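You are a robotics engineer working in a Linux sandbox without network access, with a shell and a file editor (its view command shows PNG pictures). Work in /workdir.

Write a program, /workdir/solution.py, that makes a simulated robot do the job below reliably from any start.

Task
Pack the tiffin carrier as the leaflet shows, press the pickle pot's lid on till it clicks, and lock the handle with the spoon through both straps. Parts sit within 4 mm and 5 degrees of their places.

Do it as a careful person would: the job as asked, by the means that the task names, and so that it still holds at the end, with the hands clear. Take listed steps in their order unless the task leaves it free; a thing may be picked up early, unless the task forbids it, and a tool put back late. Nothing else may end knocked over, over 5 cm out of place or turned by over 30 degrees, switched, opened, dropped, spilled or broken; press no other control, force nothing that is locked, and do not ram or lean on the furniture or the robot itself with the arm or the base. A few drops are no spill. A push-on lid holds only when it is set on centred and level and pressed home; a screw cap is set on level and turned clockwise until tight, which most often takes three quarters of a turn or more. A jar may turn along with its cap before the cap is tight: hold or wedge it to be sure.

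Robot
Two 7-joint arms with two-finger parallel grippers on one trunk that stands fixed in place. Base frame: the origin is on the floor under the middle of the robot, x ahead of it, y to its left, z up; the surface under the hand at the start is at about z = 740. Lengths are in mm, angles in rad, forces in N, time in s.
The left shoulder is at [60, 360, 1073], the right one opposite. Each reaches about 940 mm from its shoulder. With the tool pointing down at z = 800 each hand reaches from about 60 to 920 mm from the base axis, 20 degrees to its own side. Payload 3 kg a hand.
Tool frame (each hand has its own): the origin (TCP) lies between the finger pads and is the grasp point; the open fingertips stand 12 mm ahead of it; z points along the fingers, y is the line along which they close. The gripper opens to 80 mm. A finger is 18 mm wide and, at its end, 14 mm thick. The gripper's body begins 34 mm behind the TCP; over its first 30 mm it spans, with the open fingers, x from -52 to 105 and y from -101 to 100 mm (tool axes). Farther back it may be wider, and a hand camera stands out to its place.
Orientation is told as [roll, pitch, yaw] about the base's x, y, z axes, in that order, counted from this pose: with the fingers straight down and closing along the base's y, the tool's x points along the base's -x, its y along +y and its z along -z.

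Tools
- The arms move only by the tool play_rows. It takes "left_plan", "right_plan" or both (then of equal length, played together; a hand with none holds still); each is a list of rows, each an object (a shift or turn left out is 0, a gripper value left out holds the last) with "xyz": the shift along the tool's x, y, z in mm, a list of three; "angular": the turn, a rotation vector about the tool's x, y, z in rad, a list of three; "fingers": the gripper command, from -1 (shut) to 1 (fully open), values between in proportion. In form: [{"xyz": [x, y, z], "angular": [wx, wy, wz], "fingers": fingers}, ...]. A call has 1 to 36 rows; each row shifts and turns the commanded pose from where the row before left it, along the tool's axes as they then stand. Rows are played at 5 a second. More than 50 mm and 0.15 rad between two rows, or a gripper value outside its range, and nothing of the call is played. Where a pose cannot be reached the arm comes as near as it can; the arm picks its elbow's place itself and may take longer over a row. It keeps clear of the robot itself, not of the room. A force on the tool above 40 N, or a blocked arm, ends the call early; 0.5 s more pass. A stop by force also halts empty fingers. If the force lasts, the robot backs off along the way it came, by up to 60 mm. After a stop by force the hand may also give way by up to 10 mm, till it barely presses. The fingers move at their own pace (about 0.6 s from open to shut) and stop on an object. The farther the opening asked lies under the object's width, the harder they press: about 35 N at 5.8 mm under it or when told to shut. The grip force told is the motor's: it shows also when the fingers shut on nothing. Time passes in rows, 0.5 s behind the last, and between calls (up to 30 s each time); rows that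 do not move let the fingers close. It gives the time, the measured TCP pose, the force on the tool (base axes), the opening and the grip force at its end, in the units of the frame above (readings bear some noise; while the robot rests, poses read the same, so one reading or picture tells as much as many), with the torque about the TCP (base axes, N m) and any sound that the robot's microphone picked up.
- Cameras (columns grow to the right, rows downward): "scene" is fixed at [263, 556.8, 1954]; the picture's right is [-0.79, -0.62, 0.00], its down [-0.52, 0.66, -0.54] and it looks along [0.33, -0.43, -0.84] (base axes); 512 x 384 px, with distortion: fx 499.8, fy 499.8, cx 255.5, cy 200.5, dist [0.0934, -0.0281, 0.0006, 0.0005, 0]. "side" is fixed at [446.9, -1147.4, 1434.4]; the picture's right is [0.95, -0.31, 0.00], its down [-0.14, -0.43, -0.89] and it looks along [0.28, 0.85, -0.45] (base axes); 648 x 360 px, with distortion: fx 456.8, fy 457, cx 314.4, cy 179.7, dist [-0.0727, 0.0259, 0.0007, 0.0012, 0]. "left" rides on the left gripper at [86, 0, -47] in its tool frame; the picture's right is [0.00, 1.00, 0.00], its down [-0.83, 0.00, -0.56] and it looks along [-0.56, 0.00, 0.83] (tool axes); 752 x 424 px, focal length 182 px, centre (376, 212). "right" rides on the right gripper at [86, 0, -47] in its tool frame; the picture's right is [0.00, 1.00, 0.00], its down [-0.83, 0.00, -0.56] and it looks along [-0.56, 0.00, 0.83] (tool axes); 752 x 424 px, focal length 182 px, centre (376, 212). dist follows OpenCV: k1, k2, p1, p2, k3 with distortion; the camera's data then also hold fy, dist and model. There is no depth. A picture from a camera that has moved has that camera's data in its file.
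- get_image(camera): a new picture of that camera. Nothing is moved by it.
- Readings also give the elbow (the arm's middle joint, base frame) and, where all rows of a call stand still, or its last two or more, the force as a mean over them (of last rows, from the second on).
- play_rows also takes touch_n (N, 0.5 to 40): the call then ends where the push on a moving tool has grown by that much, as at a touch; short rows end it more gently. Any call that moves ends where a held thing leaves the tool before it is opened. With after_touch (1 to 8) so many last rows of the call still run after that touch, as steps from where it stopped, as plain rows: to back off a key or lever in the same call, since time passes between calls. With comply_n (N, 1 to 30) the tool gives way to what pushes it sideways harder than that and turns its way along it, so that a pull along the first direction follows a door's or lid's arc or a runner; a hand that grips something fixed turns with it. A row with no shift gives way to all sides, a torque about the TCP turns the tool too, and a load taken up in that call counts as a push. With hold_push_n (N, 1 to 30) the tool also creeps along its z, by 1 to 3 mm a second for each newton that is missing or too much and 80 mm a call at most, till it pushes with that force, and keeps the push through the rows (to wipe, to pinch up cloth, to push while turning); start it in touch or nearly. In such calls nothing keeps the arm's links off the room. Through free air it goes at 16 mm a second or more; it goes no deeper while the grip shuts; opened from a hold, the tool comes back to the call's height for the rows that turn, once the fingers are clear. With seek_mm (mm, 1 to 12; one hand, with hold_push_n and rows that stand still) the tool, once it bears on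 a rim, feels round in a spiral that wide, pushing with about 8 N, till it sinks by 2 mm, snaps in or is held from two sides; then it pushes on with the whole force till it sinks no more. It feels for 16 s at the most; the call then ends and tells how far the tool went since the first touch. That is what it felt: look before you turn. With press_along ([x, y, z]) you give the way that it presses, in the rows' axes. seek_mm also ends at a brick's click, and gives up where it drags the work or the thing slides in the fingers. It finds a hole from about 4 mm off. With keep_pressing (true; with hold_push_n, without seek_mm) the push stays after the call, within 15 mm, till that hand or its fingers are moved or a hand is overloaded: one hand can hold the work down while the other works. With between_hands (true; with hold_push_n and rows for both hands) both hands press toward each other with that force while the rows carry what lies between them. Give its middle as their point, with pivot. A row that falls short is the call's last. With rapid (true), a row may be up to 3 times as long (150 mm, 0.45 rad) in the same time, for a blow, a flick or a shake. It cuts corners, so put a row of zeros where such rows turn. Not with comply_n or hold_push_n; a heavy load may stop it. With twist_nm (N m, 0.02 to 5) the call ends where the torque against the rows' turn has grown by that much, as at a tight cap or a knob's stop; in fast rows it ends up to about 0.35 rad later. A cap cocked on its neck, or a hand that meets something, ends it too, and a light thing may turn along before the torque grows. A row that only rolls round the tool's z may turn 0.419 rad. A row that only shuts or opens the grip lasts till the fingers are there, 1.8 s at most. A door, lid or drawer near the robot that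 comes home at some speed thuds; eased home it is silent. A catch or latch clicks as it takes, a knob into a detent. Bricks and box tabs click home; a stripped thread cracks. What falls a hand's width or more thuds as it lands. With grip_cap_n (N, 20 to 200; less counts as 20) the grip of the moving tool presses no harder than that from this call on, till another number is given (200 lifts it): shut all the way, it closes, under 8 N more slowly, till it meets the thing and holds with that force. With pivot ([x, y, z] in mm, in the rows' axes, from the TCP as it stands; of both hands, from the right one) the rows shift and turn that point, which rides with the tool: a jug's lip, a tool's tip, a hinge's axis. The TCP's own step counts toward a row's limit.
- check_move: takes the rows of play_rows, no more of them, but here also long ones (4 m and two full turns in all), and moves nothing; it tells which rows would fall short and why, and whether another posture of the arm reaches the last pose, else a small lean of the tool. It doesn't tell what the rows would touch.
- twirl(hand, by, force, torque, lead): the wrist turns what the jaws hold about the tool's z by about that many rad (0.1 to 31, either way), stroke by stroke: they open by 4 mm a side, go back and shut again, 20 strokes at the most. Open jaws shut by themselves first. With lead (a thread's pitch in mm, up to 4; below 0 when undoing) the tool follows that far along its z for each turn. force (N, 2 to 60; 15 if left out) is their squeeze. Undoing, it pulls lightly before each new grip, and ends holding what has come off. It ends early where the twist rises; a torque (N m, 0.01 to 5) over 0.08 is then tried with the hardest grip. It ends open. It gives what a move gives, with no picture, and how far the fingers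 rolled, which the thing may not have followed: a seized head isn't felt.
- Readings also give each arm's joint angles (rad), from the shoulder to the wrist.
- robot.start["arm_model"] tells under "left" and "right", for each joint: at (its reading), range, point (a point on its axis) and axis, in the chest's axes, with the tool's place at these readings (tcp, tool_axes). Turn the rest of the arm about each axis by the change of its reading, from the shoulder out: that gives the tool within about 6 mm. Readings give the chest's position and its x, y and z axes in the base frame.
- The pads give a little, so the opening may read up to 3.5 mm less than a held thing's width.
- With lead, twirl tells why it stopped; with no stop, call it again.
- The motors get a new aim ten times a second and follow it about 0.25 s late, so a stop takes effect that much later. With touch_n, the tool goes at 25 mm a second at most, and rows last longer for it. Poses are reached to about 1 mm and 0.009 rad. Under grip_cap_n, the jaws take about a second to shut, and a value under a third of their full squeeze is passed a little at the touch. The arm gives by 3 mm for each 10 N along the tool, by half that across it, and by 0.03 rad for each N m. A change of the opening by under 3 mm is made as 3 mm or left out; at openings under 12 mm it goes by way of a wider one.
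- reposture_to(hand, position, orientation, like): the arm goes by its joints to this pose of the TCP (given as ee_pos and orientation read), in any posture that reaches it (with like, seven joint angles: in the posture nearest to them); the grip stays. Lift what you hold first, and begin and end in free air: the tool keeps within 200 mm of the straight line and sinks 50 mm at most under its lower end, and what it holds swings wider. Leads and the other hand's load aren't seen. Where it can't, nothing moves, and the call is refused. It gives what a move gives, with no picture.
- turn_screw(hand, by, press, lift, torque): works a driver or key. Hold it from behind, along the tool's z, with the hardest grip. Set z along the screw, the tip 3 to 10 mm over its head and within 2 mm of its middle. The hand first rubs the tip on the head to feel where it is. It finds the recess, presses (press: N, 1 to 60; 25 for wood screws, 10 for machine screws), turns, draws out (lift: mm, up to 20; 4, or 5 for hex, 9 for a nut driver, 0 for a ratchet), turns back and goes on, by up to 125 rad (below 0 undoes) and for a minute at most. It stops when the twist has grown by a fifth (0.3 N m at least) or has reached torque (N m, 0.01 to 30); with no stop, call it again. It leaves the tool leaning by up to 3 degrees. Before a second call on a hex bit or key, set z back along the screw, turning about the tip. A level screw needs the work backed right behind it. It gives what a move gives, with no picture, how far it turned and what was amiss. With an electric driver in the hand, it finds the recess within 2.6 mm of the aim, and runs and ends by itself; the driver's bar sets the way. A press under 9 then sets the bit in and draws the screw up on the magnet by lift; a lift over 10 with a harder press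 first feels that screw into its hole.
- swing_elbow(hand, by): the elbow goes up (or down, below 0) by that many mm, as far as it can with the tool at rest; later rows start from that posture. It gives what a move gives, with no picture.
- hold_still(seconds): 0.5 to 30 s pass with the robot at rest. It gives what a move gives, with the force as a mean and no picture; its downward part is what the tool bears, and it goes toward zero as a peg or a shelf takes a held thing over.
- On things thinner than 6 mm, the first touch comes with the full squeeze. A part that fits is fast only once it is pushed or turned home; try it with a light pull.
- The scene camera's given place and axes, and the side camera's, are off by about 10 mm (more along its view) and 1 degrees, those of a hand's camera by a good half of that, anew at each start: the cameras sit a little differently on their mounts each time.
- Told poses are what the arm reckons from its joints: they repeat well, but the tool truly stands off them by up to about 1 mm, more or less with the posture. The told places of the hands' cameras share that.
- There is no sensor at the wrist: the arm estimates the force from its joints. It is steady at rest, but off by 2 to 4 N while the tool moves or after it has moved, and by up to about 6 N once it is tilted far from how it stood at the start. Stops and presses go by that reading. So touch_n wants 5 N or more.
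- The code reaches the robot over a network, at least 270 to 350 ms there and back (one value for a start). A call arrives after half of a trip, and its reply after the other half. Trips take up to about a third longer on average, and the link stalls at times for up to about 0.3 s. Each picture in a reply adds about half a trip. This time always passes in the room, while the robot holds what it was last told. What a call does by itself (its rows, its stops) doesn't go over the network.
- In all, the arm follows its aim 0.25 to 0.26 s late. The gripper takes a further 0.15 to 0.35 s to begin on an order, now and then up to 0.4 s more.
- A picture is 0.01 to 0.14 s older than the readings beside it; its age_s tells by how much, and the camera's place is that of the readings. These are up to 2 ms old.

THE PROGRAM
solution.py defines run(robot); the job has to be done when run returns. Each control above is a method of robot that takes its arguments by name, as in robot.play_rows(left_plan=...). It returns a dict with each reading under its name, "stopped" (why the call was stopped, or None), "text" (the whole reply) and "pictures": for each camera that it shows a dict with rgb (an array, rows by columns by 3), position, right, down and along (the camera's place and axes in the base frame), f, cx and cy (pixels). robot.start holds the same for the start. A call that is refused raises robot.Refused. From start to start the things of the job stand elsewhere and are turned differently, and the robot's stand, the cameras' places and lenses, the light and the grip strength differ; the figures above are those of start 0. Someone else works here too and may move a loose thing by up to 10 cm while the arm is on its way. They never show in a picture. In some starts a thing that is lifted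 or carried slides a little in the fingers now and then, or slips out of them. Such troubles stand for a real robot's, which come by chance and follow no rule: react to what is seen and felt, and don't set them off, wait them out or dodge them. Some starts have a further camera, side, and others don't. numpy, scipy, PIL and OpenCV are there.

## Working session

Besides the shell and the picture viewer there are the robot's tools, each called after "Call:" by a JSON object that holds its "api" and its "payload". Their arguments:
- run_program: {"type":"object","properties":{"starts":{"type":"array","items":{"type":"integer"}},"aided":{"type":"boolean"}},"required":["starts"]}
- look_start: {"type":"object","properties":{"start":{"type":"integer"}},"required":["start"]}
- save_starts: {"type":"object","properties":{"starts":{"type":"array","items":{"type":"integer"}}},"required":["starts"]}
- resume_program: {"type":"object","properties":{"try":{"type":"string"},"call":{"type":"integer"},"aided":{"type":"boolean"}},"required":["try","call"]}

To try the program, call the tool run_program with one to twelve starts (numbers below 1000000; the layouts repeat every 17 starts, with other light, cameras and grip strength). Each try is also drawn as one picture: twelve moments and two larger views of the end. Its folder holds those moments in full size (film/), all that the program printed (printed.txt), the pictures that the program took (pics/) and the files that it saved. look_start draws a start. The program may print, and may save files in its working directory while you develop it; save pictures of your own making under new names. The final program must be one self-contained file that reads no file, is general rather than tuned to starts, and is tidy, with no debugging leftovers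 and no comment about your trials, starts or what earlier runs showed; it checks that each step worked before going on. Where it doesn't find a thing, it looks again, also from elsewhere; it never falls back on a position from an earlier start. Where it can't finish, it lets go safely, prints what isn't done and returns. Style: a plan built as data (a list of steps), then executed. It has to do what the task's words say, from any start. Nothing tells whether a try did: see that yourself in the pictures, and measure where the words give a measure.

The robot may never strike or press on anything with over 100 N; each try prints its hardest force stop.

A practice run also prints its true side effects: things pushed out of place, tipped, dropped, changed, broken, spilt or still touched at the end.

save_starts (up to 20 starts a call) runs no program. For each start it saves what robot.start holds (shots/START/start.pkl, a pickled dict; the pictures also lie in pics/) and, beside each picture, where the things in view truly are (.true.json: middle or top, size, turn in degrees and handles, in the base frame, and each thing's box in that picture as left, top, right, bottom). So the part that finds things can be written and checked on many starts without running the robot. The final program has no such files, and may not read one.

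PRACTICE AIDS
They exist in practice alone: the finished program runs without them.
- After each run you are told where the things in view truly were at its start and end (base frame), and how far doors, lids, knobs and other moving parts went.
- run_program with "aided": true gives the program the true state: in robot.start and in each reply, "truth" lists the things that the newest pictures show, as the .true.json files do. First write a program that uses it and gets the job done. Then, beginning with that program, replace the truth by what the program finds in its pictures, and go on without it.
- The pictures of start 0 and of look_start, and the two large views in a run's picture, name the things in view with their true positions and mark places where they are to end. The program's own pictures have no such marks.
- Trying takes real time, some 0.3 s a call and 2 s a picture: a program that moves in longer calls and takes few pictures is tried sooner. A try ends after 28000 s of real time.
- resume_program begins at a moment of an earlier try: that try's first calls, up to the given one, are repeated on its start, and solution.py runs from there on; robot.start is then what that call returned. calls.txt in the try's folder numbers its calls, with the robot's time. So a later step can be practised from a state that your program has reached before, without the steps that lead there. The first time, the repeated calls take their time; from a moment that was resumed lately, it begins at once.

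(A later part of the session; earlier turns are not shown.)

```bash
cd /workdir && cat src/30_arm.py src/40_parts.py src/70_plan.py
```

```text
# ---------------------------------------------------------------- arms

WRIST_BACK, WRIST_OFFSET, ARM_LENGTH = 207.0, 88.0, 719.0
WRIST_RANGE = (-3.648, 2.077)
FINGERTIP = 10.5
GENTLE, FIRM = 20, 200      # limits of the grip's force, in N


class Trouble(Exception):
    """A step did not go as it should have."""


@dataclass
class Pace:
    """The longest shift and turn of one row."""
    shift: float
    turn: float


BRISK, STEADY, SLOW, CREEP = Pace(45, 0.135), Pace(26, 0.09), Pace(6, 0.03), Pace(1.2, 0.01)


def in_rows(start, end):
    """The way to a pose in as few rows as the robot takes."""
    distance, angle = gap(start, end)
    count = int(max(distance / 49.5, angle / 0.148)) + 1
    return [between(start, end, (k + 1) / count) for k in range(count)]


def easing(rows):
    """The shares of a way that are done after each row; the first row and the last are shorter."""
    steps = np.ones(int(np.ceil(rows)) + 1 if rows > 1 else 1)
    steps[[0, -1]] = 0.5
    return np.cumsum(steps) / steps.sum()


def tool_yaw(tool):
    """The yaw that a tool would have if it were turned to point down by the shortest way."""
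    return np.arctan2(-tool[1, 0] - tool[0, 1], tool[1, 1] - tool[0, 0])


def pointing_down(tool):
    return tool_pose(tool[:3, 3], tool_yaw(tool))


def drawn_back(tool, distance):
    return tool @ pose(-distance * Z)


class Arm:
    """One arm with its gripper and its camera."""

    def __init__(self, robot, name):
        self.robot, self.name = robot, name
        self.side = 1 if name == "left" else -1
        start = self.reading = robot.start
        self.shoulder = np.add(start["chest position"],
                               np.dot(start["arm_model"][name]["point"][0], start["chest axes"]))
        self.home = tool_pose((420, self.side * 450, 1080))
        self.posture = start[name + "_joint angles"]
        self.mount = NOMINAL_MOUNT
        self.aim = self.tool
        self.sounds = ""

    # What the arm can do.

    def wrist(self, tools):
        """Where the wrist stands, as near to the shoulder as may be, for tool poses."""
        axis = tools[..., :3, 2]
        flange = tools[..., :3, 3] - WRIST_BACK * axis
        away = flange - self.shoulder
        return flange - WRIST_OFFSET * unit(away - axis * np.sum(away * axis, -1, keepdims=True))

    def spare_reach(self, tools):
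        return ARM_LENGTH - norm(self.wrist(tools) - self.shoulder)

    def wrist_turn(self, tools):
        """The last joint's angle for tool poses, and how far that is from its limits."""
        axis = tools[..., :3, 2]
        outward = tools[..., :3, 3] - WRIST_BACK * axis - self.wrist(tools)
        turn = self.side * np.arctan2(-np.sum(outward * tools[..., :3, 1], -1),
                                      -np.sum(outward * tools[..., :3, 0], -1))
        middle, half = np.mean(WRIST_RANGE), np.ptp(WRIST_RANGE) / 2
        off_middle = wrap(turn - middle)
        return middle + off_middle, half - np.abs(off_middle)

    def swing(self, start, end):
        """The turn about the vertical from one tool pose to another that the last joint allows."""
        def yaw(tool):
            away = tool[:3, 3] - self.shoulder
            return np.arctan2(away[1], away[0]) + self.side * self.wrist_turn(tool)[0]
        rough = yaw(end) - yaw(start)
        return rough + wrap(tool_yaw(end) - tool_yaw(start) - rough)

    def leg(self, start, end, pace):
        """Poses, one for each row, that lead straight from start to end."""
        swing = self.swing(start, end)
        if gap(start, end)[1] < 0.3 and abs(swing) > np.pi:
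            swing = wrap(swing)
        unswung = pose(end[:3, 3], rotation(-swing * Z) @ end[:3, :3])
        distance, lean = gap(start, unswung)
        poses = []
        for share in easing(max(distance / pace.shift, (abs(swing) + lean) / pace.turn)):
            at = between(start, unswung, share)
            poses.append(pose(at[:3, 3], rotation(share * swing * Z) @ at[:3, :3]))
        return poses

    # What the arm tells.

    @property
    def tool(self):
        axes = Rotation.from_euler("xyz", self.reading[self.name + "_orientation"]).as_matrix()
        return pose(self.reading[self.name + "_ee_pos"], axes @ TOOL_DOWN)

    @property
    def opening(self):
        return self.reading[self.name + "_opening"]

    @property
    def squeeze(self):
        return self.reading[self.name + "_grasp_force"]

    @property
    def wound(self):
        """Whether the elbow has wandered aside."""
        return abs(self.reading[self.name + "_joint angles"][2]) > 0.7

    def grips(self, width):
        return 0.5 * width < self.opening < width + 4 and self.squeeze > 8

    def look(self):
        """A new view.  Its camera's place tells the tool's pose best, so moves go on from that."""
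        reply = self.robot.get_image(camera=self.name)
        self.sounds += reply.get("heard") or ""
        view = View(reply["pictures"][self.name], self.mount, self.opening)
        self.aim = view.tool
        return view

    # What the arm does.

    def play(self, poses, opening=None, **options):
        """Go through these poses, one a row.  Returns why the arm stopped early, or None."""
        poses = [step for a, b in zip([self.aim] + poses, poses) for step in in_rows(a, b)]
        for first in range(0, len(poses), 36):
            rows = []
            for target in poses[first:first + 36]:
                step = inverse(self.aim) @ target
                rows.append({"xyz": step[:3, 3].tolist(), "angular": rotation_vector(step).tolist()})
                self.aim = target
            if opening is not None and first == 0:
                rows[0]["fingers"] = float(np.clip(opening / 40 - 1, -1, 1))
            try:
                self.reading = self.robot.play_rows(**{self.name + "_plan": rows}, **options)
            except self.robot.Refused as refusal:
                self.aim = self.tool
                raise Trouble(f"the {self.name} arm refused a move: {refusal}") from None
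            self.sounds += self.reading.get("heard") or ""
            distance, angle = gap(self.aim, self.tool)
            if self.reading["stopped"] or distance > 12 or angle > 0.06:
                self.aim = self.tool
                return self.reading["stopped"] or "fell short"
        return None

    def move(self, *targets, pace=BRISK, **options):
        poses = []
        for target in targets:
            poses += self.leg(poses[-1] if poses else self.aim, target, pace)
        return self.play(poses, **options)

    def unwind(self):
        """At home: bring the elbow back up."""
        with contextlib.suppress(self.robot.Refused):
            self.reading = self.robot.reposture_to(hand=self.name, position=self.home[:3, 3].tolist(),
                                                   orientation=[0, 0, 0], like=self.posture)
            self.aim = self.tool

    def set_opening(self, opening, **options):
        """Open or shut the fingers.  A jolt may halt them, so the order is given till they rest."""
        for attempt in range(5):
            before = self.opening
            stopped = self.play([self.aim], opening, **options)
            if attempt and not stopped and abs(self.opening - before) < 0.3:
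                break

    def shut_on(self, part):
        self.set_opening(0, grip_cap_n=part.squeeze)


# ---------------------------------------------------------------- the parts
# A part's own frame has its origin under its middle and z up.  The frame's
# straps, the handle's plate and the spoon's stem lie along x.

TIN_RADIUS, TIN_HEIGHT = 57.5, 52.0
STRAP_AT, STRAP_TOP = 60.6, 194.7
SLOT_LOW, SLOT_HIGH = 174.0, 181.5
BOWL_AT, SPOON_TIP, SPOON_TRAVEL = 78.0, -100.0, 168.0
ON_SIDE = pose((0, -25, 19.2), rotation(rad(-93) * X))
STEEL, HOLLOW = dict(contrast=1, layer="white"), dict(contrast=-1, layer="white")
RED, BLUE = dict(contrast=1, layer="red"), dict(contrast=1, layer="blue")


def facing(edges, eye, low=-1.0, high=1.0):
    """The part of a circle whose outward side is turned so far toward the eye."""
    toward = np.sum(edges.outward * unit((eye - edges.points) * (1, 1, 0)), 1)
    return edges.only((toward >= low) & (toward <= high))


def rod_outline(start, end, radius, eye, **look):
    start, end = np.asarray(start, float), np.asarray(end, float)
    axis = unit(end - start)
    to_eye = eye - start - axis * np.dot(eye - start, axis)
    near = min(radius / max(norm(to_eye), 1e-6), 0.99)
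    across = np.cross(axis, unit(to_eye)) * np.sqrt(1 - near ** 2)
    sides = [near * unit(to_eye) + sign * across for sign in (-1, 1)]
    return [line(start + radius * side, end + radius * side, side, **look) for side in sides]


def silhouette(cloud, eye, count, **look):
    """The outline of a convex cloud of points, evenly spread as the eye sees it."""
    sight = cloud - eye
    axes = np.linalg.svd(sight.mean(0)[None])[2]
    flat = sight @ axes[1:].T / (sight @ axes[0])[:, None]
    hull = cv2.convexHull(flat.astype(np.float32), returnPoints=False)[:, 0]
    corners = cloud[np.r_[hull, hull[0]]]
    length = np.r_[0, np.cumsum(norm(np.diff(unit(corners - eye), axis=0)))]
    marks = np.interp(np.linspace(0, length[-1], count, endpoint=False), length, np.arange(len(corners)))
    sides = np.diff(corners, axis=0)[marks.astype(int)]
    points = corners[marks.astype(int)] + (marks % 1)[:, None] * sides
    outward = unit(np.cross(sides, points - eye))
    outward *= np.sign(np.sum(outward * (points - cloud.mean(0)), 1))[:, None]
    return Edges(points, unit(sides), outward, **look)


def not_behind(edges, eye, inside):
    """The points whose line of sight doesn't pass through the space that inside() tells."""
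    depth = np.arange(3.0, 150.0, 3.0)[None, :, None]
    sight = edges.points[:, None] + depth * unit(eye - edges.points)[:, None]
    return edges.only(~inside(sight).any(1))


def in_drum(radius, low, high):
    return lambda p: (norm(p[..., :2]) < radius) & (p[..., 2] > low) & (p[..., 2] < high)


def tin_outline(eye):
    return [circle(TIN_RADIUS, 50.9, **STEEL), circle(54.7, 50.5, **HOLLOW)]


def lid_outline(eye):
    rim = not_behind(circle(TIN_RADIUS, 8.3, **STEEL), eye, in_drum(15, 10, 29))
    knob_top = facing(circle(13.6, 26.8, 30, **HOLLOW), eye, high=-0.1)
    knob_foot = facing(circle(13.6, 13, 40, weight=2, **HOLLOW), eye, low=0.3)
    return [rim, knob_top, knob_foot] + rod_outline((0, 0, 15), (0, 0, 25), 13.6, eye, weight=2, **HOLLOW)


def pot_outline(eye):
    return [facing(circle(19.7, 27.4, 60, **STEEL), eye, high=-0.3), circle(17.7, 27.4, 60, **HOLLOW),
            facing(circle(22.2, 1.2, 60, weight=0.5, **STEEL), eye, low=0.3)]


def pot_lid_outline(eye):
    return [facing(circle(23.6, 10.8, 72, **BLUE), eye, high=0.0), facing(circle(23.5, 0, 72, **BLUE), eye, low=0.15)]


def grip_outline(eye):
    return silhouette(np.vstack([drum(8, -40, 40), drum(6.3, -42, 42)])[:, ::-1] + 42 * Z, eye, 90, weight=1.5, **RED)


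def handle_outline(eye):
    top, edges = 3.4, []
    for sign in (-1, 1):
        end = top if sign * eye[0] < 71 else 0.5
        edges += [line((-69, sign * 19, top), (69, sign * 19, top), sign * Y, 3, **STEEL),
                  line((sign * 71, -17, end), (sign * 71, 17, end), sign * X, **STEEL)]
        if sign * eye[0] > 57.3:
            edges.append(line((sign * 64, -11, top), (sign * 64, 11, top), -sign * X, **STEEL))
        if sign * eye[0] < 64:
            edges.append(line((sign * 57.3, -11, top), (sign * 57.3, 11, top), sign * X, **STEEL))

    def in_grip(p):
        return (np.abs(p[..., 0]) < 46) & (np.hypot(p[..., 1], p[..., 2] - 42) < 10)

    return [not_behind(part, eye, in_grip) for part in edges] + [grip_outline(eye)]


def handle_side_outline(eye):
    """The handle on its side: the plate's narrow upper face and the grip."""
    edges = [grip_outline(carry(inverse(ON_SIDE), eye))]
    for sign in (-1, 1):
        face = 2 + 2.2 * sign
        edges += [line((-69, -18.6, face), (69, -18.6, face), sign * Z, 3, **STEEL),
                  line((sign * 71, -18.6, 1), (sign * 71, -18.6, 3), sign * X, 1, weight=2, **STEEL)]
    return [part.at(ON_SIDE) for part in edges]


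def spoon_outline(eye):
    """The spoon's origin lies on the upper face of its stem."""
    angles = np.linspace(-2.6, 2.6, 44)
    bowl = Edges((22.1, 15, 0) * heading(angles) + (BOWL_AT, 0, 0.4),
                 unit((22.1, 15, 0) * heading(angles + np.pi / 2)), heading(angles), **STEEL)
    edges = [bowl, line((SPOON_TIP, -1, 0), (SPOON_TIP, 1, 0), -X, 1, weight=2, **STEEL)]
    for sign in (-1, 1):
        edges += [line((-88, sign * 5, 0), (53, sign * 5, 0), sign * Y, 3, **STEEL),
                  line((-99, sign * 2, 0), (-91, sign * 4.7, 0), sign * Y, 1.5, **STEEL)]
    return edges


def strap_outline(eye, sign, low):
    """One strap from this height up.  Its flanks mirror the room, but its narrow top faces are bright."""
    corners = [(-11.8, low), (-11.8, 185), (-4.5, STRAP_TOP), (4.5, STRAP_TOP), (11.8, 185), (11.8, low)]
    front = 1.5 * np.sign(eye[0] - sign * STRAP_AT)
    edges = []
    for a, b in zip(corners, corners[1:]):
        a, b = np.array([sign * STRAP_AT, *a]), np.array([sign * STRAP_AT, *b])
        along = unit(b - a)
        outward = np.cross(X, along)
        turned_to_eye = np.dot(outward, unit(eye - a))
        if outward[2] > 0.1 and turned_to_eye > 0.2:
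            edges += [line(a + along + x * X, b - along + x * X, x * X, count=7, weight=2, **STEEL)
                      for x in (-1.5, 1.5)]
        else:
            face = -front if turned_to_eye > 0 else front
            edges.append(line(a + along + face * X, b - along + face * X, outward + face * X / 3,
                              6 if norm(b - a) > 30 else 2, weight=0.6))
    return edges


def frame_outline(eye, filled=0.0, low=14.0):
    """Edges of the frame, filled with tins up to a height; the straps from low upward."""
    base = facing(circle(62.0, 4.0, 120, **STEEL), eye, low=0.05 if filled else -1)
    edges = [base.only(np.abs(base.points[:, 1]) > 14)] + strap_outline(eye, -1, low) + strap_outline(eye, 1, low)
    return [not_behind(part, eye, in_drum(TIN_RADIUS + 0.5, 8, filled)) for part in edges] if filled else edges


def leaflet_outline(eye):
    """The leaflet is a tent of card.  Its origin lies in the middle of its front edge."""
    edges = [line((0, -205, 1), (0, 205, 1), -X, 8, **STEEL)]
    for sign in (-1, 1):
        foot, ridge = np.array([0, sign * 210, 0]), np.array([96, sign * 210, 265])
        knee = foot + 0.15 * (ridge - foot)
        edges += [line(foot, knee, sign * Y, 4, weight=2, **STEEL), line(knee, ridge, sign * Y, 10)]
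    return edges


@dataclass
class Solid:
    """An upright column with a rounded, oblong footprint."""
    place: np.ndarray
    half: tuple
    rounding: float
    top: float

    def at(self, place):
        return Solid(place @ self.place, self.half, self.rounding, self.top)

    @property
    def summit(self):
        return self.place[2, 3] + self.top

    def offsets(self, points):
        """How far points lie beside the column, and how far above it."""
        x, y, z = np.moveaxis(points - self.place[:3, 3], -1, 0)
        cos, sin = np.cos(yaw_of(self.place)), np.sin(yaw_of(self.place))
        along, across = np.abs(cos * x + sin * y) - self.half[0], np.abs(cos * y - sin * x) - self.half[1]
        return np.hypot(np.maximum(along, 0), np.maximum(across, 0)) - self.rounding, z - self.top

    def distance(self, points):
        beside, above = self.offsets(points)
        return np.hypot(np.maximum(beside, 0), np.maximum(above, 0)) + np.minimum(np.maximum(beside, above), 0)

    def underside(self):
        """Points spread over the footprint."""
        reach = np.add(self.half, self.rounding)
        grid = box_corners(*(np.linspace(-r, r, int(r / 9) + 2) for r in reach), (0,))
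        over = np.maximum(np.abs(grid[:, :2]) - self.half, 0)
        grid[:, :2] -= np.sign(grid[:, :2]) * unit(over) * np.maximum(norm(over) - self.rounding, 0)[:, None]
        return carry(self.place, grid)


def column(radius, top, half=(0, 0), at=(0, 0, 0)):
    return Solid(pose(at), half, radius, top)


@dataclass(eq=False)
class Hold:
    """A way to hold a part: the tool's pose in the part's frame and what speaks against it."""
    grip: np.ndarray
    cost: float = 0.0


LEANS = {0: 0, -12: 0.3, -24: 1.8, -36: 4, 12: 6, 18: 10}     # farther forward, the camera sinks below a rim


def holds(point, yaws, leans=LEANS, rolls={0: 0}):
    """Holds at a point.  Leans, and rolls about the part's x, are given in degrees with their cost."""
    return [Hold(pose(point, rotation(rad(roll) * X)) @ tool_pose((0, 0, 0), rad(yaw), rad(lean)),
                 leans[lean] + rolls[roll]) for yaw, lean, roll in itertools.product(yaws, leans, rolls)]


@dataclass(eq=False)
class Part:
    name: str
    outline: callable
    solids: list
    turns: int                  # in how many turns about z it looks the same
    holds: list = None
    width: float = None         # between the shut fingers
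    gape: float = None          # opening of the fingers round it
    seat: np.ndarray = None     # its place in the frame
    hue: float = None           # of the food in it, in degrees
    squeeze: float = FIRM       # the most that it bears
    heights: tuple = (0.0,)     # at which its origin may lie over the table
    lying: np.ndarray = None    # if it has fallen over: the pose of its upright form in this one

    def body(self):
        """Convex clouds of points that span the part."""
        return [np.vstack([solid.underside(), solid.underside() + solid.top * Z]) for solid in self.solids]


ROUND = 36


def tin(name, seat, hue):
    return Part(name, tin_outline, [column(TIN_RADIUS, TIN_HEIGHT)], ROUND,
                holds((0, 56, 49.5), (0, 180)), 3.5, 26, pose(seat * Z), hue)


FRAME = Part("frame", frame_outline,
             [column(62, 10)] + [column(0, STRAP_TOP, (1.5, 12), (x, 0, 0)) for x in (-STRAP_AT, STRAP_AT)], 2,
             holds((STRAP_AT, 0, 175), (90, -90), {**LEANS, 28: 12, 40: 15}), 3, 30)
RICE, CURRY, SALAD = tin("rice tin", 4, 42), tin("curry tin", 50, 12), tin("salad tin", 96, 78)
POT = Part("pickle pot", pot_outline, [column(22, 28)], ROUND,
           holds((0, 0, 25), (0,)), 44, 53, pose(106 * Z), squeeze=GENTLE)
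POT_LID = Part("pot lid", pot_lid_outline, [column(24, 11)], ROUND,
               holds((0, 0, 12.5), (0,), {**LEANS, 24: 11}), 46.5, 60, pose(127.5 * Z), squeeze=GENTLE)
LID = Part("tiffin lid", lid_outline, [column(TIN_RADIUS, 12), column(14, 28)], ROUND,
           holds((0, 0, 24.5), (0,)), 27, 46, pose(142 * Z))
HANDLE = Part("handle", handle_outline, [column(0, 4, (71, 19)), column(8, 50, (36, 9))], 2,
              holds((0, 0, 38.5), (0,), {-12: 0, 0: 0.5, -24: 1.5, 20: 12}, {0: 0, -14: 2, 14: 2, -28: 6, 28: 6}),
              15, 36, pose(170 * Z))
SPOON = Part("spoon", spoon_outline, [column(5, 1, (95, 0)), column(15, 1, (7, 0), (BOWL_AT, 0, 0))], 1,
             holds((BOWL_AT, 0, 0), (180,), {15: 0, 22: 0.2}) + holds((BOWL_AT, 0, 8), (180,), {10: 30}),
             27.5, 46, pose((12, 0, 177)), heights=(20.5, 4.5))
HOOKS = holds((0, 86, 38), (0, 180), {0: 0}, {-20: 0})     # wide open, with one finger inside a tin's rim
SPOON_REST = column(0, 18, (60, 16), (0, 0, -SPOON.heights[0]))
LEAFLET = Part("leaflet", leaflet_outline,
               [column(0, 53 * (k + 1), (96 - 19 * k, 210), (96, 0, 0)) for k in range(5)], 1)
TINS = [RICE, CURRY, SALAD]
CONTENTS = TINS + [POT, POT_LID, LID, HANDLE, SPOON]
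FALLEN = [replace(POT_LID, lying=pose(11 * Z, rotation(np.pi * X))),
          Part(HANDLE.name, handle_side_outline, [column(0, 38, (71, 2), (0, -23, 0)), column(0, 36, (42, 25))], 1,
               holds((54, -23.5, 32), (180,), {0: 0, 12: 2, -12: 3})
               + holds((-54, -23.5, 32), (0,), {0: 0, 12: 2, -12: 3}), 4, 26, lying=ON_SIDE)]


def forms(part):
    """A part standing upright, and then the ways in which it may lie after a fall."""
    return [form for form in [FRAME, LEAFLET] + CONTENTS + FALLEN if form.name == part.name]


def carrier_outline(packed, low=14.0):
    """The outline of the frame with these parts in it: straps, base and the uppermost tin or lid."""
    tiers = [part for part in TINS + [LID] if part in packed]

    def outline(eye):
        if not tiers:
            return frame_outline(eye, 0, low)
        top = tiers[-1]
        edges = [edges.at(top.seat) for edges in top.outline(eye - top.seat[:3, 3])]
        return edges + frame_outline(eye, top.seat[2, 3] + top.solids[0].top - 3, low)

    return outline


def top_outline(eye):
    """The straps' heads over the packed tins."""
    return frame_outline(eye, 150, 150)


def spoon_pose(frame, tip):
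    """The spoon in line with the slots, its tip at this x of the frame."""
    return frame @ pose((tip - SPOON_TIP, 0, (SLOT_LOW + SLOT_HIGH) / 2 + 0.5))


# ---------------------------------------------------------------- the plan

@dataclass
class Step:
    words: str
    action: callable
    parts: tuple = ()


PLAN = [
    Step("find the parts", Packer.survey),
    Step("stand the frame where both hands reach it", Packer.place_frame),
    Step("set the rice tin in the frame", Packer.pack, (RICE,)),
    Step("set the curry tin on the rice tin", Packer.pack, (CURRY,)),
    Step("set the salad tin on the curry tin", Packer.pack, (SALAD,)),
    Step("set the pickle pot in the salad tin", Packer.pack, (POT,)),
    Step("lay the pot's lid on the pot", Packer.pack, (POT_LID,)),
    Step("press the pot's lid on till it clicks", Packer.press, (POT_LID,)),
    Step("lay the tiffin lid on the salad tin", Packer.pack, (LID,)),
    Step("slip the handle over both straps", Packer.pack, (HANDLE,)),
    Step("lock the handle with the spoon", Packer.lock, (SPOON,)),
    Step("take the hands away", Packer.withdraw),
]


def run(robot):
    packer = Packer(robot)
    for number, step in enumerate(PLAN):
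        if not packer.carry_out(step):
            packer.give_up()
            print("Not done: " + "; ".join(left.words for left in PLAN[number:]) + ".")
            return
    print("The tiffin carrier is packed and locked.")
```

```bash
cd /workdir && cat dev/show.py dev/wat.py dev/trace.py dev/build.py dev/ed.py; ls runs | tail -40; ls dev
```

```text
exec(open('/workdir/dev/lib.py').read())
def draw(v,edges,k=2,box=None,col=(0,255,0)):
    x0,y0,x1,y1=box or (0,0,752,424)
    im=cv2.resize(v.rgb[y0:y1,x0:x1,::-1],None,fx=k,fy=k,interpolation=cv2.INTER_CUBIC)
    for e in edges:
        uv=v.project(e.points); uv=uv[np.isfinite(uv).all(1)]
        for q in uv:
            q=((q-(x0,y0)+.5)*k-.5).round().astype(int)
            if 0<=q[0]<im.shape[1]-1 and 0<=q[1]<im.shape[0]-1: im[q[1]:q[1]+1+(k>3),q[0]:q[0]+1+(k>3)]=col
    return np.ascontiguousarray(im[::-1,::-1])
def ol(outline,v,P): return [e.at(P) for e in outline(carry(inverse(P),v.eye))]
def G(run,n): return load(glob.glob(f'/workdir/runs/{run}*/{n:02d}_*.pkl')[0])
import re
def views_of(run):
    """(number, tag, part name, view) for a run of x2"""
    txt=open(f'/workdir/runs/{run}/log.txt').read()
    marks=[(int(m.group(2)),m.group(1)) for m in re.finditer(r'===== (.*?) (?:left|right) lean .*\[(\d+)\]',txt)]
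    out=[]
    for f in glob.glob(f'/workdir/runs/{run}/[0-9]*_*.pkl'):
        n,tag=f.split('/')[-1][:-4].split('_'); n=int(n)
        out.append((n,tag,[p for k,p in marks if k<n][-1],f))
    return sorted(out)
def frame_truth(run):
    txt=open(f'/workdir/runs/{run}/log.txt').read()
    m=re.search(r'base .*TRUE c\[(.*?), (.*?), 837.0\] z.*yaw(.*?) tilt',txt)
    return upright((float(m.group(1)),float(m.group(2)),740),rad(float(m.group(3))))
def around(v,p,w,h):
    c=v.project(np.asarray(p,float)).round().astype(int); x0=int(np.clip(c[0]-w//2,0,752-w)); y0=int(np.clip(c[1]-h//2,0,424-h))
    return (x0,y0,x0+w,y0+h)
BYNAME={p.name:p for p in [FRAME,LEAFLET]+CONTENTS}
class Run:
    def __init__(s,name):
        s.dir=sorted(glob.glob(f'/workdir/runs/{name}*'))[0]; d=pickle.load(open(s.dir+'/meta.pk','rb')); s.meta=d['META']; s.fits=d['FITS']; s.mounts=d['mounts']
        fs=sorted((f[:-5] for f in glob.glob(s.dir+'/pics/*.json') if '000_' not in f and 'true' not in f),key=lambda f:int(f.split('/')[-1].split('_')[0])); s.files=dict(zip(sorted(s.meta)[::-1],fs[::-1]))
    def view(s,call):
        m=s.meta[call]; f=s.files[call]
        pic=json.load(open(f+'.json')); pic['rgb']=cv2.imread(f+'.png')[:,:,::-1]
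        v=View(pic,s.mounts[m['arm']],m['opening']); v.call=call; v.meta=m; return v
    def fit(s,call,who=None): return [f for f in s.fits if f[0]==call and who in(None,f[1])][0]
import os
os.environ['OMP_NUM_THREADS']=os.environ['OPENBLAS_NUM_THREADS']='1'
exec(open('/workdir/dev/show.py').read())
from multiprocessing import Pool
np.set_printoptions(precision=1,sign=' ',floatmode='fixed')
def first_watch(name):
    r=Run(name); F=[f for f in r.fits if f[1]=='watch']
    if not F: return None
    top=F[0]; V=[r.view(c) for c in top[2]]; t=pickle.load(open(r.dir+'/state_10.st','rb'))['TRUE']['tiffin frame']
    g=top[3]; T=upright((*t['centre'][:2],740),yaw_of(g)+wrap(rad(t['yaw'])-yaw_of(g),np.pi))
    return r,V,g,T,F
def err(T,P):
    d=inverse(T)@P; return f"{d[0,3]:5.1f}{d[1,3]:5.1f}{d[2,3]:5.1f}{np.degrees(yaw_of(d)):5.1f}"
NAMES=[d.split('/')[-1] for d in sorted(glob.glob('/workdir/runs/0[123][0379]_start*')) if d.split('/')[-1][:3] in('019','020','027','033') and os.path.exists(d+'/state_10.st')]
# ---- development tracing (never part of the final file)
import pickle, sys, time, base64
np.set_printoptions(precision=2,suppress=True,linewidth=200)
LOG=open('log.txt','w'); CALLS=[0]; TRUE={}; NOW=[0]; PK=[None]; META={}; JOINTS=[]; STATE=None; AT=0; PRE=None; UPTO=99
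NAMES={'tiffin frame':FRAME,'chicken rice tin':RICE,'curry tin':CURRY,'salad tin':SALAD,'pickle pot':POT,'pickle pot lid':POT_LID,'tiffin lid':LID,'tiffin handle':HANDLE,'tiffin spoon':SPOON,'leaflet':LEAFLET}
BYNAME={p.name:p for p in NAMES.values()}
def log(*a): print(f'[{CALLS[0]} {NOW[0]:.0f}s]',*a,file=LOG,flush=True)
def sp(P): return f"{P[:3,3].round(1)} y{np.degrees(yaw_of(P)):.1f} t{np.degrees(tilt_of(P)):.1f}"
def sd(A,B):
    d=inverse(A)@B; return f"{d[:3,3].round(1)} {np.degrees(rotation_vector(d)).round(1)}"
def tr(part):
    t=TRUE.get([n for n,p in NAMES.items() if p.name==part.name][0])
    return f"TRUE {[int(x) for x in t['centre']]} z{t['foot_top_z'][0]:.0f} y{t['yaw']:.0f} t{t['tilt']}" if t else ''
def take_truth(r):
    t=r.get('truth')
    if isinstance(t,dict): t=t.get('things',[])
    for k in t or []:
        o=TRUE.get(k['name']); pk=PK[0]
        if o and (norm(np.subtract(o['centre'],k['centre']))>2.5 or abs(o['tilt']-k['tilt'])>1) and not (pk and pk.load and forms(pk.load.part)[0] is NAMES.get(k['name'])):
            log('   MOVED',k['name'],o['centre'],k['centre'],'yaw',o['yaw'],k['yaw'],'tilt',k['tilt'])
        TRUE[k['name']]=k
robot_model={n:[[-2.86234, 2.86234], [-1.72788, 1.72788], [-2.86234, 2.86234], [0.10472, 3.03687], [-2.86234, 2.86234], [-0.57596, 3.12414], [-3.64774, 2.07694]] for n in('left','right')}
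def spy(robot):
    def note(r):
        CALLS[0]+=1; NOW[0]=r.get('time_s',NOW[0]); take_truth(r)
        if r.get('heard'): log('   HEARD',r['heard'])
        if r.get('stopped'): log('   STOP',r['stopped'][:70],r['left_ee_pos'],r['right_ee_pos'])
        return r
    class R:
        start=robot.start; Refused=robot.Refused
        def get_image(s,**k): return note(robot.get_image(**k))
        def play_rows(s,**k):
            r=note(robot.play_rows(**k))
            for n in('left','right'):
                j=r[n+'_joint angles']; m=robot_model[n]
                if n+'_plan' in k: JOINTS.append((CALLS[0],n,j,r[n+'_ee_pos'],r[n+'_orientation']))
                if n+'_plan' in k and min(min(a-lo,hi-a) for a,(lo,hi) in zip(j,m))<.15: log('   LIMIT',n,j)
            return r
        def reposture_to(s,**k):
            r=note(robot.reposture_to(**k)); log('   REPOSTURE',k['hand'],[a for a in PK[0].arms if a.name==k['hand']][0].reading[k['hand']+'_joint angles'],r[k['hand']+'_joint angles'],r[k['hand']+'_ee_pos'],r[k['hand']+'_orientation']); return r
    take_truth(robot.start); return R()
_look=Arm.look
def look(self):
    v=_look(self); v.call=CALLS[0]; pk=PK[0]
    META[v.call]=dict(arm=self.name,mount=self.mount,opening=v.opening,load=(pk.load.part.name,pk.load.grip,pk.load.arm.name) if pk.load else None,
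                      places={p.name:P for p,P in pk.layout.places.items()},packed=[p.name for p in pk.layout.packed],truth=dict(TRUE))
    return v
Arm.look=look
_play=Arm.play
def play(self,poses,*a,**k):
    want=poses[-1]; s=_play(self,poses,*a,**k)
    if s=='fell short': log('   SHORT',self.name,'want',sp(want),'is',sp(self.tool),'spare',self.spare_reach(want),self.wrist_turn(want),self.reading[self.name+'_joint angles'],[l[:300] for l in self.reading['text'].split('\n') if not l.startswith(('time','left','right','chest'))])
    return s
Arm.play=play
_fit=fit_pose; FITS=[]
def fit_pose(outline,views,guess,play,*a):
    f=_fit(outline,views,guess,play,*a); fr=sys._getframe(1); who=fr.f_code.co_name
    if who not in('fit','detect'):
        if who=='close_in': who='take'
        part=fr.f_locals.get('base') or fr.f_locals.get('part')
        if who=='confirms': 
            if f.share<.7: log('     confirms',f'{f.share:.2f}/{f.count}')
        else: log('  ',who,getattr(outline,'__name__','').replace('_outline',''),'d',sd(guess,f.place),f'{f.share:.2f}/{f.count}',sp(f.place),tr(part) if isinstance(part,Part) else '')
        FITS.append((CALLS[0],who,[v.call for v in views],guess,f.place,play))
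    return f
_held=held_pose
def held_pose(part,view,before):
    f=_held(part,view,before); pk=PK[0]
    log('   held',sd(before,f.place),f'{f.share:.2f}/{f.count} disp{displacement(part,f.place,before):.1f} o{view.opening} at',sp(view.tool@before),tr(part)); return f
_detect=detect
def detect(part,outline,chart,height,*a):
    f=_detect(part,outline,chart,height,*a); log(' detect',part.name,f and f'{sp(f.place)} {f.share:.2f}/{f.count}',tr(part)); return f
_take=Packer.take
def take(self,m):
    log('TAKE',m.part.name,m.arm.name,'lean',-np.degrees(np.arcsin(m.grip[2,0])).round(),f'cost {m.cost:.1f} to',sp(m.target)); return _take(self,m)
Packer.take=take
def _tinit(self,*a): Exception.__init__(self,*a); log('TROUBLE',*a)
Trouble.__init__=_tinit
def checkpoint(pk,n):
    L=pk.layout
    st=dict(call=CALLS[0],step=n,arms=[{k:v for k,v in a.__dict__.items() if k not in('robot','reading')} for a in pk.arms],TRUE=TRUE,
            L=dict(table=L.table,places={p.name:P for p,P in L.places.items()},packed=[p.name for p in L.packed],fixtures=[f.__dict__ for f in L.fixtures],worktop=L.worktop))
    pickle.dump(st,open(f'state_{n}.st','wb'))
def run(robot):
    robot=spy(robot); first=0
    if STATE:
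        st=pickle.loads(base64.b64decode(STATE)); pk=Packer.__new__(Packer); pk.arms=[]; pk.load=None; pk.astray=[]
        for d in st['arms']:
            a=Arm.__new__(Arm); a.__dict__.update(d); a.robot=robot; a.reading=robot.start; pk.arms.append(a)
        d=st['L']; pk.layout=Layout(d['table'],{BYNAME[n]:P for n,P in d['places'].items()},tuple(BYNAME[n] for n in d['packed']),[Solid(**f) for f in d['fixtures']],d['worktop'])
        CALLS[0]=st['call']; TRUE.update(st['TRUE']); first=st['step']
    else: pk=Packer(robot)
    PK[0]=pk
    try:
        if AT:
            CALLS[0]=AT
            for a in pk.arms: a.aim=a.tool
        if PRE: exec(PRE,globals(),dict(pk=pk))
        for n,step in list(enumerate(PLAN))[first:UPTO]:
            log('=====',n,step.words); t=time.process_time()
            if not pk.carry_out(step):
                pk.give_up(); print('Not done:',step.words); log('GAVE UP'); return
            for a in pk.arms[:1]: a.play([a.aim])
            checkpoint(pk,n+1)
        log('DONE'); print('done')
    finally:
        pickle.dump(dict(META=META,FITS=FITS,JOINTS=JOINTS,mounts={a.name:a.mount for a in pk.arms}),open('meta.pk','wb'))
import glob,sys,base64,pickle
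# build.py [extra files...]  -> solution.py
s=''.join(open(f).read() for f in sorted(glob.glob('/workdir/src/*.py')))
for f in sys.argv[1:]:
    if f.endswith('.st'):
        b=open(f,'rb').read(); s+='\nSTATE=%r\n'%base64.b64encode(b); print('resume at call',pickle.loads(b)['call'])
    elif '=' in f: s+='\n'+f+'\n'
    else: s+='\n'+open(f).read()
compile(s,'solution.py','exec')
open('/workdir/solution.py','w').write(s.rstrip('\n')+'\n')
def ed(f,*pairs):
    f=f if f.startswith(('dev/','/')) else __import__('glob').glob(f'/workdir/src/{f}*')[0]; s=open(f).read()
    for a,b in zip(pairs[::2],pairs[1::2]):
        if isinstance(a,tuple):
            i=s.index(a[0]); j=s.index(a[1],i+1) if a[1] else len(s); s=s[:i]+b+s[j:]
        else:
            assert s.count(a)==1,(s.count(a),a); s=s.replace(a,b)
    open(f,'w').write(s)
027_start31
027_start32
027_start33
027_start34
027_start35
027_start36
027_start37
027_start38
027_start39
027_start40
027_start41
028_start37
029_start35
030_start35
031_start42
031_start43
031_start44
031_start45
031_start46
031_start47
031_start48
031_start49
031_start50
031_start51
031_start52
031_start53
032_start50
033_start31
033_start36
033_start37
033_start47
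033_start50
033_start52
033_start54
033_start55
033_start56
033_start57
033_start58
033_start62
034_start56
acc.py
acc2.py
ba.py
base.py
build.py
cal.py
cal006.pkl
chk.py
clean_031.py
crop.py
det_test.py
ed.py
fing.py
fing2.py
fing3.py
fit_test.py
fk.py
fuzz.py
fuzz2.py
fuzz3.py
lay.py
leaf_test.py
lib.py
m1.py
m2.py
m3.py
m4.py
meas.py
mont.py
obs_test.py
plan_test.py
show.py
slips.py
summ.py
trace.py
wat.py
x1.py
x2.py
x3.py
x4.py
x5.py
x_common.py
```

```bash
cd /workdir && cat dev/acc.py; python3 dev/acc.py runs/031_* runs/033_* runs/027_* 2>&1 | cut -c1-200; tail -60 runs/034_start56/log.txt | cut -c1-190
```

```text
exec(open('/workdir/dev/lib.py').read())
np.set_printoptions(precision=1)
N={'chicken rice tin':'rice','curry tin':'cur','salad tin':'sal','pickle pot':'pot','tiffin lid':'lid','tiffin handle':'han','tiffin spoon':'spo'}
for d in sys.argv[1:]:
    try: st=pickle.load(open(d+'/state_12.st','rb'))
    except Exception: continue
    T=st['TRUE']; f=np.array(T['tiffin frame']['centre'][:2]); a=np.radians(T['tiffin frame']['yaw']); u=np.array([np.cos(a),np.sin(a)]); s=''
    for n,k in N.items():
        e=np.array(T[n]['centre'][:2])-f
        s+=f' {k} {abs(e@u)-12:4.1f}' if k=='spo' else f' {k} {norm(e):3.1f}'
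    m=pickle.load(open(d+'/meta.pk','rb')); z={'left':[],'right':[]}
    for call,who,views,g,p,play in m['FITS']:
        if who=='gauge' or who=='take' and len(views)==1: z[m['META'][views[0]]['arm']].append((p-g)[2,3])
    print(d.split('/')[1].ljust(12),s,' dz',*[f'{np.median(v):4.1f}' for v in z.values()])
033_start31   rice 2.0 cur 3.6 sal 3.6 pot 5.0 lid 2.2 han 2.0 spo -1.2  dz -0.9 -3.0
033_start36   rice 1.0 cur 1.4 sal 1.0 pot 1.0 lid 1.4 han 1.0 spo -1.9  dz -0.5  1.0
033_start37   rice 0.0 cur 1.0 sal 1.0 pot 1.0 lid 1.0 han 1.0 spo  0.1  dz -0.4  1.6
033_start47   rice 1.4 cur 1.4 sal 1.0 pot 1.4 lid 1.4 han 1.0 spo  0.0  dz -0.1  0.5
033_start50   rice 1.4 cur 1.4 sal 2.2 pot 1.4 lid 1.0 han 1.0 spo  1.0  dz -0.6  1.1
033_start52   rice 1.0 cur 0.0 sal 1.0 pot 2.2 lid 1.0 han 2.0 spo  0.0  dz -0.8  0.3
033_start54   rice 1.0 cur 1.4 sal 2.2 pot 2.2 lid 0.0 han 0.0 spo -0.9  dz  0.0  1.8
033_start55   rice 1.0 cur 1.0 sal 1.0 pot 0.0 lid 0.0 han 2.2 spo  0.1  dz -0.1  0.6
033_start56   rice 1.0 cur 1.0 sal 1.0 pot 3.0 lid 1.0 han 1.0 spo  4.0  dz -0.8  0.4
033_start57   rice 1.0 cur 0.0 sal 1.0 pot 1.0 lid 1.0 han 0.0 spo  2.2  dz -0.3  0.7
033_start58   rice 1.0 cur 0.0 sal 1.0 pot 1.0 lid 1.4 han 1.4 spo  1.0  dz -0.4  0.9
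033_start62   rice 1.0 cur 1.0 sal 0.0 pot 2.2 lid 0.0 han 2.0 spo  0.6  dz -0.5  0.9
027_start30   rice 0.0 cur 1.0 sal 1.0 pot 1.4 lid 1.0 han 1.0 spo -0.9  dz -0.4  0.4
027_start32   rice 0.0 cur 1.0 sal 0.0 pot 1.0 lid 0.0 han 0.0 spo  0.6  dz -0.1  0.1
027_start33   rice 0.0 cur 0.0 sal 1.4 pot 2.0 lid 1.4 han 0.0 spo  0.1  dz -1.2  0.8
027_start34   rice 1.0 cur 1.0 sal 1.0 pot 2.2 lid 1.0 han 1.4 spo  0.0  dz -0.2 -1.0
027_start35   rice 0.0 cur 1.0 sal 1.0 pot 2.8 lid 1.4 han 1.0 spo -0.9  dz -0.7 -0.6
027_start38   rice 1.4 cur 1.4 sal 2.0 pot 2.0 lid 1.0 han 2.2 spo  1.0  dz  0.2  0.2
027_start39   rice 0.0 cur 1.0 sal 1.4 pot 2.0 lid 1.4 han 0.0 spo  1.0  dz -0.2  0.6
027_start40   rice 1.0 cur 1.4 sal 0.0 pot 1.0 lid 1.0 han 0.0 spo -1.0  dz -0.6  1.1
027_start41   rice 1.0 cur 0.0 sal 2.2 pot 1.0 lid 1.0 han 1.4 spo  1.0  dz -0.4  0.9
[384 586s]    MOVED tiffin handle [738.0, -91.0, 935.0] [738.0, -83.0, 935.0] yaw -90.0 -91.0 tilt 0
[384 586s]    MOVED pickle pot lid [737.0, -91.0, 872.0] [738.0, -82.0, 872.0] yaw -14.0 -14.0 tilt 0
[386 586s]    straps top d [0.4 0.  0. ] [0. 0. 0.] 0.20/28 [735.2 -93.  737.6] y-87.9 t0.0 
[391 596s]    watch top d [-1.   2.2 -3.6] [0.  0.  4.4] 0.32/70 [737.4 -91.6 733.9] y-83.5 t0.0 
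[392 596s]    watch spoon d [ 0.3  0.1 -0.4] [ 0.4 -0.   0.3] 0.65/202 [ 742.4 -268.8  914.5] y-87.3 t0.5 
[397 603s]    watch top d [-0.1 -0.3  0.2] [0.  0.  0.9] 0.31/76 [737.1 -91.5 734.1] y-82.6 t0.0 
[398 603s]    watch spoon d [0.3 0.4 0.2] [0.3 0.  0.3] 0.69/214 [ 758.8 -271.1  911.7] y-83.2 t0.4 
[398 603s]    straps top d [-1.5  0.   0. ] [0. 0. 0.] 0.39/53 [736.9 -90.  734.1] y-82.6 t0.0 
[401 606s]    straps top d [-2.6  0.   0. ] [0. 0. 0.] 0.39/54 [736.8 -89.  734.1] y-82.6 t0.0 
[402 609s]    MOVED tiffin handle [738.0, -84.0, 935.0] [738.0, -80.0, 935.0] yaw -91.0 -90.0 tilt 0
[404 609s]    straps top d [-3.9 -0.   0. ] [0. 0. 0.] 0.33/46 [736.6 -87.6 734.1] y-82.6 t0.0 
[405 612s] TROUBLE the spoon does not go through the straps
[412 627s]    MOVED tiffin spoon [657.0, -196.0, 766.0] [657.0, -196.0, 759.0] yaw -88.0 -88.0 tilt 0
[415 630s]    locate spoon d [3.8 1.9 0.6] [ 0.1 -0.1 -0.9] 0.98/154 [ 656.8 -197.9  761.1] y-87.7 t0.1 TRUE [657, -196, 759] z756 y-88 t0
[419 633s]    locate spoon d [3.8 1.8 0.8] [-0.1 -0.1 -0.9] 0.99/466 [ 656.7 -197.9  761.3] y-87.7 t0.1 TRUE [657, -196, 759] z756 y-88 t0
[421 637s] TAKE spoon right lean 15.0 cost 7.7 to [ 735.  -106.7  917. ] y-90.6 t0.0
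[424 640s]    take spoon d [0.5 0.1 2.2] [ 0.  0. -0.] 1.00/157 [ 656.8 -198.4  762.7] y-87.8 t0.0 TRUE [657, -196, 759] z756 y-88 t0
[426 642s]    take spoon d [-0.4 -0.2  1.2] [0. 0. 0.] 0.96/301 [ 656.6 -198.   761.7] y-87.8 t0.0 TRUE [657, -196, 759] z756 y-88 t0
[428 646s]    take spoon d [-0.3 -0.   0.8] [0. 0. 0.] 0.96/454 [ 656.6 -197.7  761.3] y-87.7 t0.0 TRUE [657, -196, 759] z756 y-88 t0
[434 655s]    gauge outline d [-6.5  2.4  0.1] [ 0.   0.  -0.2] 0.71/113 [737.6 -88.3 740.1] y-90.8 t0.0 TRUE [737, -83, 837] z740 y-91 t0
[440 665s]    watch top d [-2.   0.2 -3.3] [0.  0.  2.9] 0.39/89 [737.8 -86.3 736.7] y-87.9 t0.0 
[441 665s]    watch spoon d [-2.1 -0.  -2.4] [ 0.8 -0.6  0.7] 0.62/195 [ 735.2 -265.7  915.3] y-89.8 t1.3 
[446 671s]    watch top d [-1.  -0.8  0.7] [0.  0.  0.2] 0.50/110 [737.  -85.4 737.4] y-87.7 t0.0 
[447 671s]    watch spoon d [-0.7 -0.7  0.2] [0.6 0.1 0.1] 0.68/212 [ 744.6 -265.7  916. ] y-88.1 t0.5 
[452 676s]    watch top d [-0.1 -0.1  0.2] [0.  0.  0.2] 0.45/101 [736.9 -85.2 737.6] y-87.5 t0.0 
[453 676s]    watch spoon d [ 0.3 -0.  -0. ] [ 0.6 -0.3 -0.6] 0.67/212 [ 743.9 -265.1  914.8] y-88.2 t0.7 
[453 676s]    straps top d [0.1 0.  0. ] [0. 0. 0.] 0.61/43 [736.9 -85.3 737.6] y-87.5 t0.0 
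[456 679s]    straps top d [0.1 0.  0. ] [0. 0. 0.] 0.61/42 [736.9 -85.3 737.6] y-87.5 t0.0 
[459 682s]    straps top d [0. 0. 0.] [0. 0. 0.] 0.61/43 [736.9 -85.2 737.6] y-87.5 t0.0 
[462 685s]    straps top d [ 0. -0.  0.] [0. 0. 0.] 0.61/42 [736.9 -85.3 737.6] y-87.5 t0.0 
[465 689s]    straps top d [ 0. -0.  0.] [0. 0. 0.] 0.63/45 [736.9 -85.3 737.6] y-87.5 t0.0 
[468 694s]    straps top d [0.3 0.  0. ] [0. 0. 0.] 0.35/29 [736.9 -85.5 737.6] y-87.5 t0.0 
[471 698s]    straps top d [0.2 0.  0. ] [0. 0. 0.] 0.36/28 [736.9 -85.5 737.6] y-87.5 t0.0 
[474 701s]    straps top d [0.1 0.  0. ] [0. 0. 0.] 0.40/32 [736.9 -85.3 737.6] y-87.5 t0.0 
[475 704s]    MOVED tiffin frame [738.0, -84.0, 838.0] [739.0, -71.0, 838.0] yaw -90.0 -91.0 tilt 0
[475 704s]    MOVED chicken rice tin [739.0, -83.0, 770.0] [739.0, -71.0, 770.0] yaw -12.0 -14.0 tilt 0
[475 704s]    MOVED curry tin [739.0, -83.0, 816.0] [739.0, -71.0, 816.0] yaw 72.0 71.0 tilt 0
[475 704s]    MOVED salad tin [739.0, -83.0, 862.0] [739.0, -71.0, 862.0] yaw 51.0 50.0 tilt 0
[475 704s]    MOVED pickle pot [738.0, -83.0, 860.0] [739.0, -71.0, 860.0] yaw -126.0 -127.0 tilt 0
[475 704s]    MOVED tiffin lid [739.0, -84.0, 896.0] [740.0, -72.0, 896.0] yaw 39.0 38.0 tilt 0
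[475 704s]    MOVED tiffin handle [739.0, -82.0, 935.0] [739.0, -70.0, 935.0] yaw -90.0 -91.0 tilt 0
[475 704s]    MOVED pickle pot lid [738.0, -83.0, 872.0] [739.0, -71.0, 872.0] yaw -13.0 -14.0 tilt 0
[477 704s]    straps top d [0.2 0.  0. ] [0. 0. 0.] 0.24/17 [736.9 -85.4 737.6] y-87.5 t0.0 
[478 707s]    MOVED tiffin frame [739.0, -71.0, 838.0] [740.0, -57.0, 838.0] yaw -91.0 -92.0 tilt 0
[478 707s]    MOVED chicken rice tin [739.0, -71.0, 770.0] [740.0, -57.0, 770.0] yaw -14.0 -14.0 tilt 0
[478 707s]    MOVED curry tin [739.0, -71.0, 816.0] [740.0, -57.0, 816.0] yaw 71.0 70.0 tilt 0
[478 707s]    MOVED salad tin [739.0, -71.0, 862.0] [740.0, -57.0, 862.0] yaw 50.0 49.0 tilt 0
[478 707s]    MOVED pickle pot [739.0, -71.0, 860.0] [740.0, -57.0, 860.0] yaw -127.0 -128.0 tilt 0
[478 707s]    MOVED tiffin lid [740.0, -72.0, 896.0] [741.0, -59.0, 896.0] yaw 38.0 37.0 tilt 0
[478 707s]    MOVED tiffin handle [739.0, -70.0, 935.0] [740.0, -57.0, 935.0] yaw -91.0 -91.0 tilt 0
[478 707s]    MOVED pickle pot lid [739.0, -71.0, 872.0] [740.0, -57.0, 872.0] yaw -14.0 -15.0 tilt 0
[480 707s]    straps top d [-0.6 -0.   0. ] [0. 0. 0.] 0.19/14 [736.8 -84.6 737.6] y-87.5 t0.0 
[484 712s]    leave_spoon top d [-0.4  1.   0. ] [0.  0.  0.7] 0.24/30 [737.9 -84.8 737.6] y-86.9 t0.0 
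[484 712s]    leave_spoon spoon d [ 1.9 -0.8  0. ] [ 0.   0.  -0.4] 0.43/69 [737.9 -98.7 914.6] y-87.2 t0.0 
[492 726s]    leave_spoon top d [-0.8  0.9  0. ] [0.  0.  0.2] 0.14/22 [737.7 -84.4 737.6] y-87.3 t0.0 
[492 726s]    leave_spoon spoon d [2. 0. 0.] [0. 0. 0.] 0.42/67 [738.4 -98.4 914.6] y-87.3 t0.0 
[500 738s]    leave_spoon top d [-1.7  1.4  0. ] [0.  0.  0.3] 0.24/32 [738.2 -83.5 737.6] y-87.2 t0.0 
[500 738s]    leave_spoon spoon d [ 3.  -0.3  0. ] [ 0.  0. -0.] 0.41/66 [738.6 -98.4 914.6] y-87.3 t0.0 
[501 740s] ===== 11 take the hands away
[504 750s] DONE
```

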